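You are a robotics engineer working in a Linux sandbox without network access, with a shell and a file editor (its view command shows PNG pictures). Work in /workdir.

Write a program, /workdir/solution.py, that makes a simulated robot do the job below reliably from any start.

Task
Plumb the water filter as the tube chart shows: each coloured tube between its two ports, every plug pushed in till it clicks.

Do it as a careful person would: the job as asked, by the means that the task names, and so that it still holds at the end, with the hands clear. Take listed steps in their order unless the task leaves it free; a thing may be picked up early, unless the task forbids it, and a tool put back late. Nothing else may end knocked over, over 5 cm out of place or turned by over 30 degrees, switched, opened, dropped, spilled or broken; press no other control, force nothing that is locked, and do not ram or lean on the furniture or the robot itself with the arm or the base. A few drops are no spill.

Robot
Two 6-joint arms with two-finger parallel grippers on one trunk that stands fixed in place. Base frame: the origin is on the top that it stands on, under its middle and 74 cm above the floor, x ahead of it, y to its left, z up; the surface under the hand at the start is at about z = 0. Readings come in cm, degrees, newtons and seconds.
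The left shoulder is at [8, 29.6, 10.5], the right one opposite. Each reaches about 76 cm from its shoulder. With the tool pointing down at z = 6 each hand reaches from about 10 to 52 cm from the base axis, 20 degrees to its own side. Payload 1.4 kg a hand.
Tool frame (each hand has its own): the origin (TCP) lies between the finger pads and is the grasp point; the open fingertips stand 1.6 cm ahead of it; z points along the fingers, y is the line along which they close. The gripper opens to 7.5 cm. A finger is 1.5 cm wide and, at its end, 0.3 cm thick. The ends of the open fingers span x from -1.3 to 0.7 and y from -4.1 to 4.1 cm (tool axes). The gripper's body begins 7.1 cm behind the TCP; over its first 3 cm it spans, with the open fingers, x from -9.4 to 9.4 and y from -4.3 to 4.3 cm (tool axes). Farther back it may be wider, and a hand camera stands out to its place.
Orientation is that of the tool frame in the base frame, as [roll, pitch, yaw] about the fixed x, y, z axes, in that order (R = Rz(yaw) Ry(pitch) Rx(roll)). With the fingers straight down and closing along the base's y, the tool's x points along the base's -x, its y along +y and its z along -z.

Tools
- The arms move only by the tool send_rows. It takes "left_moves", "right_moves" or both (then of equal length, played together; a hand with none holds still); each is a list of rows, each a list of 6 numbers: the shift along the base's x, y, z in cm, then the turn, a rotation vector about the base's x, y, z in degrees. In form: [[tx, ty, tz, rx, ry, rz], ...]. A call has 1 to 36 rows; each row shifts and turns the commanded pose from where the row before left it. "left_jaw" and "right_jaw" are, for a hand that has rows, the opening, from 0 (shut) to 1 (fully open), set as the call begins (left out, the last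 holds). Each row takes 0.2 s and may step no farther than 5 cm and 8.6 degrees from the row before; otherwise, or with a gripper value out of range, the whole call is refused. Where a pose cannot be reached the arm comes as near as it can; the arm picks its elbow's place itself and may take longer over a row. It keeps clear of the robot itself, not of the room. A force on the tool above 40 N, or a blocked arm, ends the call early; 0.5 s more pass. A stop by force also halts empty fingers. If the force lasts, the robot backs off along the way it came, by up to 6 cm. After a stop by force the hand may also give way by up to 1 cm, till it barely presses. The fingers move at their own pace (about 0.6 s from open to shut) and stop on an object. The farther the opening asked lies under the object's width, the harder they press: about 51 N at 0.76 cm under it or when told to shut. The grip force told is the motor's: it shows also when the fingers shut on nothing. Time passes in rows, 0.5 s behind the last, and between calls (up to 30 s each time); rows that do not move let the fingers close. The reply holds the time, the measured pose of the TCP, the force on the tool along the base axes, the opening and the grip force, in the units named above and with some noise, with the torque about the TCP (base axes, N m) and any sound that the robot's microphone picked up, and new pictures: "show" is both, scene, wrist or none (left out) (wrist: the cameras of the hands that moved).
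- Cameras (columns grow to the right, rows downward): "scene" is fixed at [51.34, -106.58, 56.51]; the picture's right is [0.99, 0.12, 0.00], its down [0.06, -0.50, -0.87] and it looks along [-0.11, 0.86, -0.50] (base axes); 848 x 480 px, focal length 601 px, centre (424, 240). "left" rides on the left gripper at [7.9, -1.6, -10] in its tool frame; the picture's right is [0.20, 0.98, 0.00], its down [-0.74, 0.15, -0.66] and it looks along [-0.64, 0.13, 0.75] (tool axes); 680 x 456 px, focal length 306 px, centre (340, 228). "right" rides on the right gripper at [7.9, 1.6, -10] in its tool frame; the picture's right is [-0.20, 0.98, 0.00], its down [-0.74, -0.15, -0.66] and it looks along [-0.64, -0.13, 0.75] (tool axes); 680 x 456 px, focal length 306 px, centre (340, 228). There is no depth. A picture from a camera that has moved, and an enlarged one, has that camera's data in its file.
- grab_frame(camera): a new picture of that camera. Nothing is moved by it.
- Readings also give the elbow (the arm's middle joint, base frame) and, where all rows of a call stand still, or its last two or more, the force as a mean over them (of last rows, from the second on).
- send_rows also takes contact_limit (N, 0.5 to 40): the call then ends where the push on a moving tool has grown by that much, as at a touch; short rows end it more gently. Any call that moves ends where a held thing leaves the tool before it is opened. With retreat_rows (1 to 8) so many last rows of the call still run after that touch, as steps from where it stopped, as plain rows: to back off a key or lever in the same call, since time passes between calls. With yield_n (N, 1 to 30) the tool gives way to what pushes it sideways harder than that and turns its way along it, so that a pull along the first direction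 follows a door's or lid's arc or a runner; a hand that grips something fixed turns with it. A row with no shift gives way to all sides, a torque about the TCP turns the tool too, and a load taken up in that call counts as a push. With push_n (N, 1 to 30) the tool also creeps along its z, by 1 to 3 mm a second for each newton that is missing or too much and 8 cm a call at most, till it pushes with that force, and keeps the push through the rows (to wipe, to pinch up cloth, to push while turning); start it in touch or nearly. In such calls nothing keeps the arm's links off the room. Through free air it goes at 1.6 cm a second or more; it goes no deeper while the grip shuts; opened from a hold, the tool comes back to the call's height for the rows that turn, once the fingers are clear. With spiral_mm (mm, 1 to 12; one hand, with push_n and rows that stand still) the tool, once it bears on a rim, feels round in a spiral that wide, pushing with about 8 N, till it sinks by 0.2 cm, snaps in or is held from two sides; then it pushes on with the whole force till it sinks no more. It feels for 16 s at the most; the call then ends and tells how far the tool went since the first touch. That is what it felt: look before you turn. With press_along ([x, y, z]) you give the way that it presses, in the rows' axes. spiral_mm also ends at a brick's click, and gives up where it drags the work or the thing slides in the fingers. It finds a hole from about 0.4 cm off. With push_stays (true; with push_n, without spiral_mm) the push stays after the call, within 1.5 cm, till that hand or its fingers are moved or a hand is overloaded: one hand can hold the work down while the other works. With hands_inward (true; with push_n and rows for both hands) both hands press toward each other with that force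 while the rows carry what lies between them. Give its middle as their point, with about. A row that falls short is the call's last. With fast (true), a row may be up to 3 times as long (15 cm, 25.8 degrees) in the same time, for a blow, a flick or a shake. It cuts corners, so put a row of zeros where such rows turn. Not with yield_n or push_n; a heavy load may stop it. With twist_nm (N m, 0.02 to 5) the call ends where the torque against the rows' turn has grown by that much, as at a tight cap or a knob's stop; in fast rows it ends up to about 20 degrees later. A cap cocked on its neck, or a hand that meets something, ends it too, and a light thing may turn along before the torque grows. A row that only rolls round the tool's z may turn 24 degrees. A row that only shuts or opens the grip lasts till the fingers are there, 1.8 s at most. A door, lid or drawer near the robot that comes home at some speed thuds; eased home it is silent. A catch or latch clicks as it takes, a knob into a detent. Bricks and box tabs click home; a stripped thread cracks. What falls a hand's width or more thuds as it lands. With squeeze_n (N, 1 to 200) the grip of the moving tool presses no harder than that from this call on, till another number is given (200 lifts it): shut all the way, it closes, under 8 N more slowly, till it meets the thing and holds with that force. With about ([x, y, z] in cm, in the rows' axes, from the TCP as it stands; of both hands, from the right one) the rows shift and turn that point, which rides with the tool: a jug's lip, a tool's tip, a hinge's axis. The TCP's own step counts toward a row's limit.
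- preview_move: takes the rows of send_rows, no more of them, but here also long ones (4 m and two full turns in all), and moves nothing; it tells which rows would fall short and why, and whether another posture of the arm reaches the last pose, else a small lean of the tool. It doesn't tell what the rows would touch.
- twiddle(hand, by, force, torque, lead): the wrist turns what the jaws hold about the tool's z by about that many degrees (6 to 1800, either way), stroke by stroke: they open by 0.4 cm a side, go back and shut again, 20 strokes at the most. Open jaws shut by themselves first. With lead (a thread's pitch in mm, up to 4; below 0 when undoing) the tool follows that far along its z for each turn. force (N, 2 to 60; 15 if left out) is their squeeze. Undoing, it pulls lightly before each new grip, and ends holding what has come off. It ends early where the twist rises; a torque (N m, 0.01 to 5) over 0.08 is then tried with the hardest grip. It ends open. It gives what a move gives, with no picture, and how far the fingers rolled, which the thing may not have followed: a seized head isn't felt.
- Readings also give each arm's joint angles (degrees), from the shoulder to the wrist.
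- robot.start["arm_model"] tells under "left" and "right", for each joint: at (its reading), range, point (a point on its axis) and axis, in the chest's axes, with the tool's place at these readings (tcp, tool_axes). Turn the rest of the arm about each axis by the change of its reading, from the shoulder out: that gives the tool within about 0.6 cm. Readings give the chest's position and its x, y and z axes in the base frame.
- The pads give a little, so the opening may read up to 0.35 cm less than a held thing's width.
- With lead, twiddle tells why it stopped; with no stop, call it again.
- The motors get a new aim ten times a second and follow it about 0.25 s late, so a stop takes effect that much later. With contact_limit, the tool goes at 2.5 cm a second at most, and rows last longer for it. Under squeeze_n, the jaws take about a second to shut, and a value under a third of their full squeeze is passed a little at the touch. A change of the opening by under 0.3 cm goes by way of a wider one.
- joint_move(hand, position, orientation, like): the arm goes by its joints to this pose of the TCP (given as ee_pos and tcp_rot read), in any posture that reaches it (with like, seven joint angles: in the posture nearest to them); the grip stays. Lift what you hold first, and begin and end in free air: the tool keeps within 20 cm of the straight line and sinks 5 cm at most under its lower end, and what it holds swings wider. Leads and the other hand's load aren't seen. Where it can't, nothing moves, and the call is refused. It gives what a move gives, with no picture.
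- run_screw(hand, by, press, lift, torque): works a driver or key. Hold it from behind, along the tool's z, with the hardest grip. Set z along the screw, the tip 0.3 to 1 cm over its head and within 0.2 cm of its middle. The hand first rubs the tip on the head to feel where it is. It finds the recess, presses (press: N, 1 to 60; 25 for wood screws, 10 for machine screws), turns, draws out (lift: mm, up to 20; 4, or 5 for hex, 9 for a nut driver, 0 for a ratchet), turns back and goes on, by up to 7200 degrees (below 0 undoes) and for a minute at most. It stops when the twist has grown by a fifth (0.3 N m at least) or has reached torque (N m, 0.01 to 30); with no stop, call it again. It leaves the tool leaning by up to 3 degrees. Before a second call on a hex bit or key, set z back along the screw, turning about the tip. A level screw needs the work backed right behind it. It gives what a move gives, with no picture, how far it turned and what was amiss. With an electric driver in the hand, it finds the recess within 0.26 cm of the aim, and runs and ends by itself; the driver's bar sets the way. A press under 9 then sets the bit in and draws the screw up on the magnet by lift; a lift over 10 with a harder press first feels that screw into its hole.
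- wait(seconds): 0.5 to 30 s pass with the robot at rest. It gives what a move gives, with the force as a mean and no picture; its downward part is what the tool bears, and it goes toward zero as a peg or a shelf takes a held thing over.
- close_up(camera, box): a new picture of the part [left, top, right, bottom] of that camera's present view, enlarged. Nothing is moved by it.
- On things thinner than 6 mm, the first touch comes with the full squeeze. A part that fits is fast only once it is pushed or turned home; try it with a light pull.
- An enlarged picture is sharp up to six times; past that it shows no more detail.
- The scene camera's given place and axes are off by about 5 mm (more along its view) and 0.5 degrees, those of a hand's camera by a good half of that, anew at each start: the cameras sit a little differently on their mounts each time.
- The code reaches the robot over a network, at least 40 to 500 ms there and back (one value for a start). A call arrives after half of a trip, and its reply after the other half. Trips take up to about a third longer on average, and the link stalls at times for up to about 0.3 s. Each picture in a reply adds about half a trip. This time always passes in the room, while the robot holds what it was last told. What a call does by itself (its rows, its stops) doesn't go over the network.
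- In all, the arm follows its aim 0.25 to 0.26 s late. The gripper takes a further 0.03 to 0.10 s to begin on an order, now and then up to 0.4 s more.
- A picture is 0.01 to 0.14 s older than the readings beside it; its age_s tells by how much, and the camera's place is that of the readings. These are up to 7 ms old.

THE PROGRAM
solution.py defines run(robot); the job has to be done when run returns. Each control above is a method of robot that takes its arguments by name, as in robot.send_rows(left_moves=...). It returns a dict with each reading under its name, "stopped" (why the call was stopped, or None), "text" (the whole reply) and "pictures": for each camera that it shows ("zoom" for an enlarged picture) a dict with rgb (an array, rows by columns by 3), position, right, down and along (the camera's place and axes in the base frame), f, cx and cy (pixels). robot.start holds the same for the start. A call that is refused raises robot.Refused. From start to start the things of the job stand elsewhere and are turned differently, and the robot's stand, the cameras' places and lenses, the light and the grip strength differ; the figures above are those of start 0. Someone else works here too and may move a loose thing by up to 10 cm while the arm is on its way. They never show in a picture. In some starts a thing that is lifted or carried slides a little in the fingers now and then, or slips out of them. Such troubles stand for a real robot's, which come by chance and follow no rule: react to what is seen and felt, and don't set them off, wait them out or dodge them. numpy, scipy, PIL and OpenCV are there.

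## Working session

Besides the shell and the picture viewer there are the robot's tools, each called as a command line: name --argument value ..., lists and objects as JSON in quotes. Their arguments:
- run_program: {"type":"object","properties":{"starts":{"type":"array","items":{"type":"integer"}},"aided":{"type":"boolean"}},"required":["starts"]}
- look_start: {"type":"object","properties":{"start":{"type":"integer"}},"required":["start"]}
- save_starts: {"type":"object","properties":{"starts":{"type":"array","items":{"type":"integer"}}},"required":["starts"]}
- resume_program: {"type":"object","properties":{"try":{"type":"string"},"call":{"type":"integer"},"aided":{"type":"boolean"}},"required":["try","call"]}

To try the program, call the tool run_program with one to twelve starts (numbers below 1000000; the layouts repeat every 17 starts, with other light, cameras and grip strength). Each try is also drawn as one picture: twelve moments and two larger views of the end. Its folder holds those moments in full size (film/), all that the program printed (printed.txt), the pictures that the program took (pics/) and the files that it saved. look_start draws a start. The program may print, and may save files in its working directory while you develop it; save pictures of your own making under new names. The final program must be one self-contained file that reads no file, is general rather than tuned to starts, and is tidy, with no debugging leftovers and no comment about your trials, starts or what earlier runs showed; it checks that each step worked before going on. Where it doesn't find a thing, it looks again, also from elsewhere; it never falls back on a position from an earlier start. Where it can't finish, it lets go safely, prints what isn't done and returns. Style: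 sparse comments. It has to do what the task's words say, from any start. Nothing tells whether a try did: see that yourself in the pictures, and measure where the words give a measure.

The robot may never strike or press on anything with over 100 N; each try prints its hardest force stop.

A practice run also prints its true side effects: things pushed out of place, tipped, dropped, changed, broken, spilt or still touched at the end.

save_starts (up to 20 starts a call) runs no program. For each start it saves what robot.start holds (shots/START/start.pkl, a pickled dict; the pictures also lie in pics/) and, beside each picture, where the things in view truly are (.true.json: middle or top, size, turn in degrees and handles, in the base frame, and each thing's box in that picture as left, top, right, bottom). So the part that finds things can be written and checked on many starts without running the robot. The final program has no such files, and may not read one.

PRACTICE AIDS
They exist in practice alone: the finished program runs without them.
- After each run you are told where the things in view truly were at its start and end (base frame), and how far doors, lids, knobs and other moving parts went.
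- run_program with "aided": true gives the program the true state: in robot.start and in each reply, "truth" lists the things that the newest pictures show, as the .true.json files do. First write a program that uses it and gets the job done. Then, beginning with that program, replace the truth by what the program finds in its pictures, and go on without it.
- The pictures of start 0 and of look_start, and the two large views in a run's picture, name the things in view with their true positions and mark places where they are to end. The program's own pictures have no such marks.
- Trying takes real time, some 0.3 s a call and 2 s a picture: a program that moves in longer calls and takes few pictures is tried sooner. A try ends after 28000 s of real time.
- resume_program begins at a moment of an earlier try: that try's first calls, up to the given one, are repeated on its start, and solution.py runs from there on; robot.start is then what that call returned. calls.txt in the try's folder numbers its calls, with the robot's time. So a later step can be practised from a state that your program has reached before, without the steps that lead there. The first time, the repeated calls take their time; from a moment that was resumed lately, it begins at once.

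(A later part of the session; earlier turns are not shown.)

```bash
cd /workdir; ls; ls dev dev/parts; wc -l dev/parts/*.py; cat dev/build.py dev/ed.py dev/wrap.py
```

```text
dev
parts
pics
runs
shots
solution.py
start0
dev:
__pycache__
build.py
c1.py
c2.py
c3.py
c4.py
c5.py
c6.py
c7.py
cal12.pkl
cals.pkl
core.py
e1.py
ed.py
f1.py
f2.py
f3.py
g1.py
g2.py
grip.pkl
h1.py
h2.py
h3.py
h4.py
kin.py
m1.py
m2.py
m3.py
m4.py
m5.py
mont.py
parts_v1
rl.py
rows.py
s1.py
t1.py
t2.py
t3.py
t4.py
t5.py
truth.py
views.pkl
vis0.py
viz.py
world.pkl
wrap.py
x1.py
xl.py
import glob,sys
def source(): return ''.join(open(f).read() for f in sorted(glob.glob('/workdir/parts/p*.py'))).rstrip()+'\n'
if __name__=='__main__':
    s=source()
    open('/workdir/dev/core.py','w').write(s)
    if len(sys.argv)>1:
        extra=''.join('\n\n'+open(f).read() for f in sys.argv[1:] if f!='final')
        open('/workdir/solution.py','w').write(s+extra)
def sub(path, old, new, count=1):
    s=open(path).read(); assert old in s,(path,old[:60]); open(path,'w').write(s.replace(old,new,count))
def cut(path, a, b, new):
    s=open(path).read(); i=s.index(a); j=s.index(b,i) if b else len(s); open(path,'w').write(s[:i]+new+s[j:])
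P1,P2,P3,P4,P5,P6,P7=['/workdir/parts/'+n for n in ('p1_geometry.py','p2_calibration.py','p3_room.py','p4_arm.py','p5_sight.py','p6_plan.py','p7_job.py')]
# ---- development wrapper ----
import pickle, time, os, json, traceback, functools
np.set_printoptions(precision=2, suppress=True, linewidth=220)
LOG = open('log.txt', 'w', buffering=1)
class Rec:
    def __init__(s, rb, n=0): s.rb, s.start, s.n, s.Refused, s.t, s.truth, s.keep = rb, rb.start, n, rb.Refused, 0, None, []
    def __getattr__(s, name):
        def f(**k):
            s.n += 1; r = getattr(s.rb, name)(**k); s.t = r.get('time', s.t); s.truth = r.get('truth', s.truth) if r.get('pictures') else s.truth
            extra = [l[:150] for l in r.get('text', '').split('\n') if not l.startswith(('left_', 'right_', 'chest', 'time', 'right joints', 'left joints', 'stops so far', 'stopped in'))]
            if name == 'send_rows':
                rows = k.get('right_moves', k.get('left_moves'))
                s.keep.append((s.n, k, {a: b for a, b in r.items() if a not in ('pictures', 'truth')}))
                if extra or r['stopped']: say('   !', (r['stopped'] or '')[:110], extra, 'F', r['right_wrist_force'], 'at', r['right_ee_pos'])
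            return r
        return f
R = None; DEPTH = [0]; DATA = []
T0 = time.time(); LIMIT = dict(setbacks=4, time=1700)
class Abort(Exception): pass
def say(*a): print('%4d %4.0f' % (R.n, R.t), ' ' * DEPTH[0], *a, file=LOG)
def short(v):
    if isinstance(v, Tube): return v.colour
    if isinstance(v, (View, Room)): return '.'
    if isinstance(v, np.ndarray): return str(v[:3, 3] if v.shape == (4, 4) else v) if v.size <= 16 else 'arr%s' % (v.shape,)
    if isinstance(v, (list, tuple)): return '(' + ' '.join(short(k) for k in v[:6]) + ')'
    if isinstance(v, dict): return '{' + ' '.join('%s:%s' % (a, short(b)) for a, b in list(v.items())[:2]) + '}'
    if isinstance(v, (float, np.floating)): return '%.2f' % v
    return str(v)[:20]
def spy(owner, name, args=True, after=None):
    f = getattr(owner, name) if isinstance(owner, type) else owner[name]
    @functools.wraps(f)
    def g(*a, **k):
        t = time.process_time()
        if args == 'pre': say('>', name, short(a[1:]))
        DEPTH[0] += 1
        try: r = f(*a, **k)
        except Setback as e: DEPTH[0] -= 1; say('x', name, e); raise
        DEPTH[0] -= 1
        t = time.process_time() - t
        if args != 'pre' or r is not None or after: say('<', name, short(a[1:]) if args is True else '', '=', short(r), after(a, r) if after else '', '[%.1fs]' % t if t > .5 else '')
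        return r
    setattr(owner, name, g) if isinstance(owner, type) else owner.__setitem__(name, g)
def true_plugs(colour):
    T = R.truth
    if T is None: return ''
    T = T['things'] if isinstance(T, dict) else T
    return ' '.join('%s y%.0f t%s' % (t['centre'], t['yaw'], t.get('tilt')) for t in T if t['name'] == colour + ' tube plug')
def keep_view(a, r):
    v = copy.copy(r); v.rgb = v.hidden = None; DATA.append(('view', R.n, v, JOB.cal.tool(r.q), r.hidden.any(), R.truth)); r.n = R.n
    return ''
def note(kind):
    def f(a, r):
        shots = a[0] if isinstance(a[0], list) else [a[0]]
        DATA.append((kind, R.n, [(getattr(v, 'n', None), v.camera) for v, _ in shots], CUR[0], [k for k in a[1:] if not isinstance(k, Room)], r, R.truth)); return true_plugs(CUR[0])
    return f
CUR = ['-']; SETBACKS = [0]; HOLE = [None]
def install():
    G = globals()
    for n in ('find_free', 'find_raised', 'take', 'take_hanging', 'lay_down', 'seat', 'take_anew', 'hang_back', 'let_go', 'inspect', 'lift'): spy(Job, n, 'pre')
    spy(Job, 'push_home', False, lambda a, r: '')
    def where(j):
        d = apply(j.arm.tool, j.tip()) - HOLE[0]; y = j.arm.tool[:3, 1]
        return 'f %.2f s %.2f F %s T %s w %s' % (d @ np.cross(UP, y), d @ y, j.arm.state.get('right_mean force'), j.arm.state['right_torque'], j.arm.gap)
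    spy(Job, 'depth', False, lambda a, r: where(a[0]))
    def hole(a, r): HOLE[0] = r; return 'off %s' % (r - a[0].port(a[2]))
    spy(Job, 'sight_hole', True, hole); spy(Job, 'follow_filter', False, lambda a, r: a[0].cal.values[19:])
    spy(Arm, 'settle', False, lambda a, r: 'err %s rot %s' % (apply(a[0].tool, a[2] if len(a) > 2 else [0, 0, 0]) - apply(a[1], a[2] if len(a) > 2 else [0, 0, 0]), turn_vector(a[0].tool[:3, :3] @ a[1][:3, :3].T)))
    spy(Arm, 'grip'); spy(Arm, 'travel', True, lambda a, r: 'err %s' % (a[0].posture() - a[1]))
    f = Arm.view
    def view(s, p): r = f(s, p); keep_view(None, r); return r
    Arm.view = view
    sg = G['second_grasp']
    def second(*a):
        r = sg(*a)
        if len(a[3]) == 3: say('second_grasp', short(r))
        return r
    G['second_grasp'] = second
    for n in ('lying_plugs', 'raised_plugs'): spy(G, n, False, note(n))
    spy(G, 'held_plug', False, lambda a, r: 'from %s th %.1f -> %.1f ' % (a[2][0], slant_of(a[2]), slant_of(r[0])) + note('held_plug')(a, r))
    for n in ('first_ports', 'read_chart'): spy(G, n, False)
    spy(G, 'calibrate', False, lambda a, r: a[0].values)
    ff = G['fit_plug']
    def fp(*a, **k):
        r = ff(*a, **k)
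        if len(a) == 5: say('confirm', short(r), 'from', short(a[1:3]), true_plugs(CUR[0])); note('confirm')(a, r)
        return r
    G['fit_plug'] = fp
    lg = Job.let_go
    def let_go(s, tube): SETBACKS[0] += 1; return lg(s, tube)
    Job.let_go = let_go
    st = Job.step
    def step(s, tube):
        CUR[0] = tube.colour; say('== step', tube.colour, tube.seated, 'cpu %.0f real %.0f' % (time.process_time(), time.time() - T0))
        if SETBACKS[0] >= LIMIT['setbacks'] or R.t > LIMIT['time']: raise Abort
        rb, state = s.arm.robot, s.arm.state; s.arm.robot = None
        pickle.dump(_plain(s, rb), open('state_%d.pkl' % R.n, 'wb')); s.arm.robot = rb
        st(s, tube)
    Job.step = step
def _plain(j, rb):
    return dict(white=j.white, tubes=[vars(t) for t in j.tubes], cal=vars(j.cal), room={k: v for k, v in vars(j.room).items() if k not in ('cal', 'robot')}, start={k: v for k, v in rb.start.items()})
_run = run; _Job = Job.__init__; JOB = None
def run(robot):
    global R
    resume = json.load(open('/workdir/dev/resume.json')) if os.path.exists('/workdir/dev/resume.json') else None
    R = Rec(robot, resume['call'] if resume else 0); install()
    def init(s, rb):
        global JOB
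        JOB = s
        if not resume: return _Job(s, rb)
        S = pickle.load(open('/workdir/runs/%s/state_%d.pkl' % (resume['try'], resume['call']), 'rb')); now = rb.start; rb.start = S['start']; _Job(s, rb)
        s.arm.state = now if 'right_ee_pos' in now else rb.wait(seconds=.5)
        s.white = S['white']; vars(s.cal).update(S['cal']); vars(s.room).update(S['room']); s.room.plugged = {p for t in S['tubes'] for p in t['seated']}
        for d in S['tubes']: t = Tube(d['colour'], d['ports']); vars(t).update(d); t.plan = None; s.tubes.append(t)
        s.survey = lambda: None
        if resume.get('only'): s.plumb = lambda: [s.step(t) for t in s.tubes if t.colour in resume['only'] for _ in range(resume.get('steps', 6)) if len(t.seated) < 2]
    Job.__init__ = init
    try: _run(R)
    except Abort: print('aborted')
    except Exception: traceback.print_exc(file=LOG); print(traceback.format_exc()[-600:])
    finally:
        for d in DATA:
            if d[0] == 'view': d[2].__class__ = type('V', (), {}); 
        pickle.dump(dict(data=[(d[0], d[1], vars(d[2]), *d[3:]) if d[0] == 'view' else d for d in DATA], rows=R.keep, white=JOB.white, values=JOB.cal.values), open('data.pkl', 'wb'))
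        print('time %.0f calls %d cpu %.0f real %.0f' % (R.t, R.n, time.process_time(), time.time() - T0))ls: cannot access 'dev/parts': No such file or directory
wc: 'dev/parts/*.py': No such file or directory
```

```bash
cd /workdir/dev; cat parts/p1*.py parts/p2*.py
```

```text
cat: 'parts/p1*.py': No such file or directory
cat: 'parts/p2*.py': No such file or directory
```

```bash
cd /workdir; wc parts/*.py; cat parts/p1*.py parts/p2*.py
```

```text
  183   971  6459 parts/p1_geometry.py
  282  1580 12798 parts/p2_calibration.py
  174  1181  9173 parts/p3_room.py
  149   854  7078 parts/p4_arm.py
  273  1895 14743 parts/p5_sight.py
  238  1811 12765 parts/p6_plan.py
  443  2490 22075 parts/p7_job.py
 1742 10782 85091 total
"""Plumbs the water filter as its tube chart shows.

The right arm calibrates itself on the filter's ports. For each tube it then picks one plug
at a slant (turning the tube on the table first if need be), pushes it into its port, and
takes the other plug, which hangs beside it, to the second port. Units: cm, degrees, newtons.
"""
import copy

import cv2
import numpy as np
from scipy import ndimage
from scipy.optimize import least_squares
from scipy.sparse.csgraph import dijkstra
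from scipy.spatial import ConvexHull
from scipy.spatial.transform import Rotation

UP = np.array([0., 0., 1.])

# The arms
SHOULDER = {'left': np.array([6., 30., 10.5]), 'right': np.array([6., -30., 10.5])}
UPPER, FORE, FORE_ANGLE = 26.4, np.hypot(24.5, 6.0), np.degrees(np.arctan2(6.0, 24.5))
WRIST, TOOL_X, TOOL_Z = 7.4, 4.4, 16.63
Q_LOW = np.array([-140., -70, 24, -88, 2, -118])
Q_HIGH = np.array([140., 118, 175, 88, 178, 118])
STIFFNESS = np.array([80., 80, 80, 10, 10, 10])  # N m per radian
JAW = 7.5
PARKED = np.array([-5., -22, 88, 85, 90, 0])

# The filter, in its own frame: origin under its middle, x away from the labels' reader
PORT_TOP = 6.1
PORTS = {
    'FEED': (-5.02, 17.73), 'SEDIMENT OUT': (-8.5, 11.16), 'CARBON OUT': (-8.5, 4.16),
    'PUMP OUT': (-8.5, -2.84), 'WASTE': (-8.5, -8.93), 'PURE': (-8.5, -12.73),
    'TAP': (-3.5, -17.43), 'DRAIN': (8.5, -17.43), 'MEMBRANE IN': (8.5, -10.83),
    'PUMP IN': (8.5, -2.84), 'CARBON IN': (8.5, 4.16), 'SEDIMENT IN': (8.5, 11.16)}
PORT_NAMES = list(PORTS)
PORT_XYZ = np.array([(*PORTS[name], PORT_TOP) for name in PORT_NAMES])
BOARD_HALF = np.array([12.5, 20.5, 0.5])
CARTRIDGES = np.array([11.16, 4.16, -2.84, -10.83])

# A plug is given by the middle of its body and its axis toward the stem
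PLUG_RADIUS, PLUG_FRONT, PLUG_TIP, PLUG_REAR = 0.75, 1.15, 2.65, -1.95
TUBE_RADIUS, U_WIDTH = 0.32, 5.2

# The chart, in its own frame: origin under the middle of its lower edge
CHART_HALF, CHART_HEIGHT, CHART_LEAN = 21.2, 30.2, 29.0


def unit(v):
    v = np.asarray(v, float)
    return v / np.maximum(np.linalg.norm(v, axis=-1, keepdims=True), 1e-12)


def norm(v):
    return np.linalg.norm(v, axis=-1)


def heading(degrees):
    a = np.radians(degrees)
    return np.stack([np.cos(a), np.sin(a), np.zeros_like(a)], -1)


def azimuth(v):
    return np.degrees(np.arctan2(v[..., 1], v[..., 0]))


def angle(a, b):
    return np.degrees(np.arccos(np.clip((unit(a) * unit(b)).sum(-1), -1, 1)))


def wrap(degrees):
    return (degrees + 180) % 360 - 180


def turn(v):
    """Rotation matrices for rotation vectors."""
    v = np.asarray(v, float)
    return Rotation.from_rotvec(np.radians(v.reshape(-1, 3))).as_matrix().reshape(v.shape + (3,))


def turn_vector(R):
    return np.degrees(Rotation.from_matrix(R).as_rotvec())


def turn_onto(a, b):
    return turn(unit(np.cross(a, b)) * angle(a, b)[..., None])


def pose(R, p):
    R, p = np.asarray(R, float), np.asarray(p, float)
    T = np.zeros(np.broadcast_shapes(R.shape[:-2], p.shape[:-1]) + (4, 4))
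    T[..., :3, :3], T[..., :3, 3], T[..., 3, 3] = R, p, 1
    return T


def nudge(v):
    return pose(turn(v[3:]), v[:3])


def flat_pose(x, y, yaw):
    return pose(turn([0, 0, yaw]), [x, y, 0])


def shifted(T, d):
    return pose(T[..., :3, :3], T[..., :3, 3] + d)


def inverse(T):
    R = np.swapaxes(T[..., :3, :3], -1, -2)
    return pose(R, -(R @ T[..., :3, 3:])[..., 0])


def apply(T, points):
    """Points (k, 3) or one point, moved by one pose or by each of many."""
    points = np.asarray(points, float)
    moved = points @ np.swapaxes(T[..., :3, :3], -1, -2)
    return moved + (T[..., None, :3, 3] if T.ndim > 2 and points.ndim > 1 else T[..., :3, 3])


def grid(*axes):
    return [g.ravel() for g in np.meshgrid(*axes, indexing='ij')]


def links(hand, q):
    """Shoulder, elbow, forearm root, wrist and wrist centre, and the tool's pose."""
    q = np.radians(np.asarray(q, float))
    out = heading(np.degrees(q[..., 0]))
    side = np.cross(UP, out)

    def ray(a):
        return np.sin(a)[..., None] * out + np.cos(a)[..., None] * UP

    bend, pitch = q[..., 1] + q[..., 2], q[..., 1] + q[..., 2] + q[..., 3]
    shoulder = SHOULDER[hand] + 2 * out
    elbow = shoulder + UPPER * ray(q[..., 1])
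    root = elbow + 6 * ray(bend - np.pi / 2)
    wrist = root + 24.5 * ray(bend)
    centre = wrist + WRIST * ray(pitch)
    s, c = np.sin(q[..., 4:5]), np.cos(q[..., 4:5])
    z = s * ray(pitch) + c * side
    x = np.cos(q[..., 5:6]) * ray(pitch + np.pi / 2) + np.sin(q[..., 5:6]) * (s * side - c * ray(pitch))
    T = pose(np.stack([x, np.cross(z, x), z], -1), centre + TOOL_X * x + TOOL_Z * z)
    return (shoulder, elbow, root, wrist, centre, ray(pitch - np.pi / 2)), T


def forward(hand, q):
    return links(hand, q)[1]


def joints(hand, T):
    """Joint angles (elbow up, signs as on the right arm) for tool poses; nan where out of reach."""
    x, z = T[..., :3, 0], T[..., :3, 2]
    w = T[..., :3, 3] - TOOL_X * x - TOOL_Z * z - SHOULDER[hand]
    q1 = np.arctan2(w[..., 1], w[..., 0])
    c, s = np.cos(q1), np.sin(q1)
    z_out, z_side = c * z[..., 0] + s * z[..., 1], c * z[..., 1] - s * z[..., 0]
    x_out, x_side = c * x[..., 0] + s * x[..., 1], c * x[..., 1] - s * x[..., 0]
    pitch = np.arctan2(z_out, z[..., 2]) % (2 * np.pi)
    lean = np.arcsin(np.clip(z_side, -1, 1))
    along = np.sin(pitch) * x_out + np.cos(pitch) * x[..., 2]
    roll = np.arctan2(x_side * np.cos(lean) - along * np.sin(lean),
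                      np.cos(pitch) * x_out - np.sin(pitch) * x[..., 2])
    r = np.hypot(w[..., 0], w[..., 1]) - 2 - WRIST * np.sin(pitch)
    h = w[..., 2] - WRIST * np.cos(pitch)
    with np.errstate(invalid='ignore'):
        bend = np.arccos((r * r + h * h - UPPER ** 2 - FORE ** 2) / (2 * UPPER * FORE))
    q2 = np.arctan2(r, h) - np.arctan2(FORE * np.sin(bend), UPPER + FORE * np.cos(bend))
    q3 = bend + np.radians(FORE_ANGLE)
    return np.degrees(np.stack([q1, q2, q3, pitch - q2 - q3, np.pi / 2 - lean, roll], -1))


def joint_room(q):
    return np.nan_to_num(np.minimum(q - Q_LOW, Q_HIGH - q), nan=-99).min(-1)


def tool_axes(axis, closing, theta):
    """The tool's axes when a plug along `axis` lies theta degrees from its z toward its x."""
    y = unit(closing - (closing * axis).sum(-1, keepdims=True) * axis)
    t = np.radians(theta)[..., None]
    z = np.cos(t) * axis - np.sin(t) * np.cross(y, axis)
    return np.stack([np.cross(y, z), np.broadcast_to(y, z.shape), z], -1)


class View:
    """A picture, with the pose of its camera."""

    def __init__(self, picture, camera, q=None, gap=None):
        self.rgb = picture['rgb']
        self.f, self.centre = picture['f'], np.array([picture['cx'], picture['cy']])
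        self.size = np.array(self.rgb.shape[1::-1])
        self.camera, self.q, self.gap = camera, q, gap
        self.hidden = np.zeros(self.rgb.shape[:2], np.uint8)
        self.depth = None  # how far off the known things are that each pixel shows

    def project(self, points, camera=None):
        local = apply(inverse(self.camera if camera is None else camera), points)
        return self.centre + self.f * local[..., :2] / np.maximum(local[..., 2:], 1e-2)

    def ray(self, uv):
        d = (np.asarray(uv, float) - self.centre) / self.f
        return unit(np.concatenate([d, np.ones_like(d[..., :1])], -1) @ self.camera[:3, :3].T)

    def sample(self, image, uv, outside=np.nan):
        """Values of an image of this view at the pixels uv (rows, columns, 2)."""
        uv = np.clip(uv, -1e4, 1e4).astype(np.float32) - 0.5
        return cv2.remap(image, uv[..., 0], uv[..., 1], cv2.INTER_LINEAR, borderValue=(outside,) * 4)

    def sample_at(self, image, points):
        """The like at points in space; nan where they lie behind a known thing."""
        uv = self.project(points)
        values = self.sample(image, uv)
        if self.depth is not None:
            values[self.sample(self.depth, uv, 999) < norm(points - self.camera[:3, 3])] = np.nan
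        return values

    def sees(self, points):
        uv = np.floor(np.clip(self.project(points), -1e4, 1e4)).astype(int)
        inside = ((uv >= 1) & (uv < self.size - 1)).all(-1)
        uv = np.clip(uv, 0, self.size - 1)
        return inside & (self.hidden[uv[..., 1], uv[..., 0]] == 0)

    def hide(self, points, pad=0):
        """Marks the convex hull of these points as out of sight."""
        local = apply(inverse(self.camera), points)
        if (local[:, 2] > 1).sum() > 2:
            hull = cv2.convexHull(np.clip(self.project(points[local[:, 2] > 1]), -2e4, 2e4).astype(np.int32))
            cv2.fillConvexPoly(self.hidden, hull, 1)
            if pad >= 1:
                cv2.polylines(self.hidden, [hull], True, 1, int(2 * pad))

    def on_level(self, uv, height):
        ray, eye = self.ray(uv), self.camera[:3, 3]
        return eye + ray * (height - eye[2]) / ray[..., 2:]

    def pixels(self):
        """The picture in floats, nan where it is hidden."""
        image = self.rgb.astype(np.float32)
        image[self.hidden > 0] = np.nan
        return image


def disc(inner, outer, step):
    n = int(1 / step) + 1
    r = np.hypot(*np.mgrid[-n:n + 1, -n:n + 1]) * step
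    k = np.clip((outer - r) / step + 0.5, 0, 1) * (np.clip((r - inner) / step + 0.5, 0, 1) if inner else 1)
    return (k / k.sum()).astype(np.float32)


def port_likeness(grey, step):
    """How much each place of a top view looks like a dark hole in an even collar; and the contrast."""
    known, grey = np.isfinite(grey).astype(np.float32), np.nan_to_num(grey)

    def stats(kernel):
        mean = cv2.filter2D(grey, -1, kernel)
        return mean, np.sqrt(np.maximum(cv2.filter2D(grey * grey, -1, kernel) - mean ** 2, 0))

    collar, collar_spread = stats(disc(0.42, 0.8, step))
    contrast = collar - cv2.filter2D(grey, -1, disc(0, 0.3, step))
    score = contrast / (collar_spread + 0.5 * stats(disc(0, 0.22, step))[1] + 0.06 * collar + 1)
    return score * (cv2.filter2D(known, -1, disc(0, 0.8, step)) > 0.999), contrast


def port_candidates(view, frame, half):
    step = 0.08
    x, y = np.meshgrid(np.arange(-half[0], half[0], step), np.arange(-half[1], half[1], step), indexing='ij')
    points = apply(frame, np.stack([x, y, np.full_like(x, PORT_TOP)], -1))
    score = port_likeness(view.sample(view.pixels().mean(2), view.project(points)), step)[0]
    peaks = np.argwhere((score == cv2.dilate(score, np.ones((13, 13)))) & (score > 1.0))
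    peaks = peaks[np.argsort(-score[tuple(peaks.T)])[:24]]
    return points[tuple(peaks.T)], score[tuple(peaks.T)]


def locate_ports(view, ports, reach):
    """Indices and pixels of the ports that are seen within `reach` of where they should be."""
    step, grey = 0.025, view.pixels().mean(2)
    m = int(reach / step)
    n = m + 42
    x, y = np.mgrid[-n:n + 1, -n:n + 1] * step
    found, pixels = [], []
    for i in np.flatnonzero(view.sees(ports)):
        if angle(view.camera[:3, 3] - ports[i], UP) > 62:
            continue
        patch = view.sample(grey, view.project(ports[i] + np.stack([x, y, 0 * x], -1)))
        score, contrast = (a[n - m:n + m + 1, n - m:n + m + 1] for a in port_likeness(patch, step))
        if score.max() < 1.2:
            continue
        a, b = np.unravel_index((contrast * (score > 0.6 * score.max())).argmax(), score.shape)
        if 0 < a < 2 * m and 0 < b < 2 * m:
            offset = [peak_offset(contrast[a - 1:a + 2, b]) + a - m, peak_offset(contrast[a, b - 1:b + 2]) + b - m, 0]
            found.append(i)
            pixels.append(view.project(ports[i] + step * np.array(offset)))
    return np.array(found, int), np.array(pixels).reshape(-1, 2)


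def peak_offset(three):
    a, b, c = three
    return np.clip(0.5 * (a - c) / np.minimum(a - 2 * b + c, -1e-9), -1, 1)


def resect(view, points, pixels, shift, tilt):
    """The camera pose that shows points at pixels, near the view's own; and each point's error."""
    weight = 0.2 / np.repeat([shift, tilt], 3)

    def errors(v):
        return np.r_[(view.project(points, view.camera @ nudge(v)) - pixels).ravel() * 306 / view.f, v * weight]

    fit = least_squares(errors, np.zeros(6), loss='soft_l1', f_scale=0.5)
    return view.camera @ nudge(fit.x), norm(fit.fun[:-6].reshape(-1, 2))


def find_board(view, near=None):
    """The filter's pose as this view shows it, with the ports seen and their pixels; or None."""
    frame, half = (flat_pose(38, -22, 0), (34, 40)) if near is None else (near, (24, 32))
    points, score = port_candidates(view, frame, half)
    if len(points) < 4:
        return None
    seen, model = points[:, 0] + 1j * points[:, 1], PORT_XYZ[:, 0] + 1j * PORT_XYZ[:, 1]
    a, b, i, j = grid(*map(np.arange, (len(seen), len(seen), 12, 12)))
    a, b, i, j = (k[(a < b) & (i != j) & (b < 12)] for k in (a, b, i, j))
    scale = (seen[a] - seen[b]) / (model[i] - model[j])
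    keep = (abs(abs(scale) - 1) < 0.15) & (scale.real > 0) & (abs(model[i] - model[j]) > 6)
    scale, origin = scale[keep], (seen[a] - scale * model[i])[keep]
    miss = abs((origin[:, None] + scale[:, None] * model)[:, :, None] - seen)
    votes = (np.clip(1 - miss / 1.5, 0, 1) * np.minimum(score, 2.5)).max(2).sum(1)
    best, read = None, view.camera
    for k in np.argsort(-votes)[:40:4]:
        board = flat_pose(origin[k].real, origin[k].imag, np.degrees(np.angle(scale[k])))
        ports, matched = apply(board, PORT_XYZ), miss[k].min(1) < 1.3
        if matched.sum() < 4:
            continue
        view.camera = resect(view, ports[matched], view.project(points[miss[k].argmin(1)[matched]]), 2, 5)[0]
        found, pixels = locate_ports(view, ports, 0.3)
        if len(found) >= 4:
            error = resect(view, ports[found], pixels, 2, 5)[1]
            good = error < 0.6
            if best is None or good.sum() > len(best[1]):
                best = board, found[good], pixels[good]
        view.camera = read
    return best


def match_board(view, board, empty, reach):
    """The filter's pose, near a guess, that fits the empty ports in a view; and how many of them agree."""
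    found, pixels = locate_ports(view, apply(board, PORT_XYZ[empty]), reach)
    if not len(found):
        return board, 0
    seen = view.on_level(pixels, PORT_TOP)

    def errors(v):
        return np.r_[(apply(board @ flat_pose(*v), PORT_XYZ[empty[found]]) - seen).ravel(), 0.02 * v[2]]

    fit = least_squares(errors, np.zeros(3), loss='soft_l1', f_scale=0.1)
    return board @ flat_pose(*fit.x), (norm(fit.fun[:-1].reshape(-1, 3)) < 0.25).sum()


class Calibration:
    """Where one arm's tool and camera truly are for a reading, and where the filter is.

    The unknowns: the tilt and height of the arm's foot, the joints' offsets, the camera's
    mount, the joints' sag under the arm's weight, and the filter's place on the table.
    """
    SPREAD = np.r_[0.8, 0.8, 0.3, [0.8] * 3, [2.5] * 3, [0.35] * 3, [0.3] * 3, 0.06, 0.1, 0.5, 0.5, 30, 30, 30]
    USUAL = np.r_[np.zeros(15), 0.03, 0.08, 0.4, 0.4, 0, 0, 0]
    SHAKE = np.repeat([0.06, 0.15], 3)

    def __init__(self, hand, mount):
        self.hand, self.given_mount = hand, mount
        self.values, self.sightings = self.USUAL.copy(), []

    @property
    def board(self):
        return flat_pose(*self.values[19:])

    @board.setter
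    def board(self, T):
        self.values[19:] = T[0, 3], T[1, 3], azimuth(T[:3, 0])

    @property
    def mount(self):
        return self.given_mount @ nudge(self.values[9:15])

    def foot(self, v):
        R = turn([v[0], v[1], 0])
        return pose(R, SHOULDER[self.hand] - R @ SHOULDER[self.hand] + v[2] * UP)

    def bias(self, q, v):
        (shoulder, elbow, _, wrist, centre, outward), T = links(self.hand, q)
        side = np.cross(UP, heading(q[..., 0]))
        hand = centre + 5 * T[..., :3, 2]

        def lever(point, pivot, axis):
            return -0.1 * (np.cross(point - pivot, UP) * axis).sum(-1)

        load = np.stack([1.7 * lever(elbow, shoulder, side) + lever(wrist, shoulder, side) + 1.2 * lever(hand, shoulder, side),
                         lever(wrist, elbow, side) + 1.2 * lever(hand, elbow, side),
                         1.2 * lever(hand, wrist, side), 1.2 * lever(hand, centre, -outward)], -1)
        none = np.zeros_like(load[..., :1])
        return v[3:9] + np.concatenate([none, load * v[15:19], none], -1)

    def tool(self, q, v=None):
        v = self.values if v is None else v
        return self.foot(v) @ forward(self.hand, q + self.bias(q, v))

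    def reading(self, T):
        """The joint readings at which the tool truly has the pose T."""
        q = joints(self.hand, inverse(self.foot(self.values)) @ T)
        return q - self.bias(q, self.values)

    def note(self, view, found, pixels):
        ports = apply(self.board, PORT_XYZ[found])
        here = view.project(ports)
        J = np.stack([(view.project(ports, view.camera @ nudge(d)) - here).ravel() for d in np.diag(self.SHAKE)], 1)
        noise = 0.15 * np.sqrt(view.f / 306)
        whiten = np.linalg.inv(np.linalg.cholesky(J @ J.T + noise ** 2 * np.eye(len(J))))
        self.sightings.append((view.q, PORT_XYZ[found], (pixels - view.centre) / view.f, whiten * view.f))

    def fit(self):
        q = np.array([s[0] for s in self.sightings])

        def errors(v):
            seen_from = inverse(self.tool(q, v) @ self.given_mount @ nudge(v[9:15])) @ flat_pose(*v[19:])
            out = [((v - self.USUAL) / self.SPREAD)[:19]]
            for T, (_, ports, slopes, whiten) in zip(seen_from, self.sightings):
                local = apply(T, ports)
                out.append(whiten @ (local[:, :2] / local[:, 2:] - slopes).ravel())
            return np.concatenate(out)

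        self.values = least_squares(errors, self.values, loss='soft_l1', f_scale=3, x_scale=self.SPREAD,
                                    max_nfev=40).x


def calibrate(cal, views):
    """Fits a calibration to the ports in the first views; tells whether enough of them were seen."""
    boards = sorted(((find_board(view), view) for view in views), key=lambda item: -len(item[0][1]) if item[0] else 0)
    if not boards[0][0] or len(boards[0][0][1]) < 6:
        return False
    board, cal.sightings = boards[0][0][0], []
    cal.board = board
    for seen, view in boards:
        if seen and len(seen[1]) >= 5 and norm(seen[0][:3, 3] - board[:3, 3]) < 6:
            cal.note(view, *seen[1:])
    for reach in (0.8, 0.4, None):
        cal.fit()
        for view in views:
            view.camera = cal.tool(view.q) @ cal.mount
        if reach:
            sightings = [(view, *locate_ports(view, apply(cal.board, PORT_XYZ), reach)) for view in views]
            sightings = [sighting for sighting in sightings if len(sighting[1]) >= 2]
            if len(sightings) < 4:
                return False
            cal.sightings = []
            for sighting in sightings:
                cal.note(*sighting)
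    return True


def reading_pose(reply, hand):
    return pose(Rotation.from_euler('xyz', reply[hand + '_tcp_rot'], degrees=True).as_matrix(), reply[hand + '_ee_pos'])


def camera_pose(picture):
    axes = np.stack([picture['right'], picture['down'], picture['along']], 1)
    return pose(Rotation.from_matrix(axes).as_matrix(), picture['position'])
```

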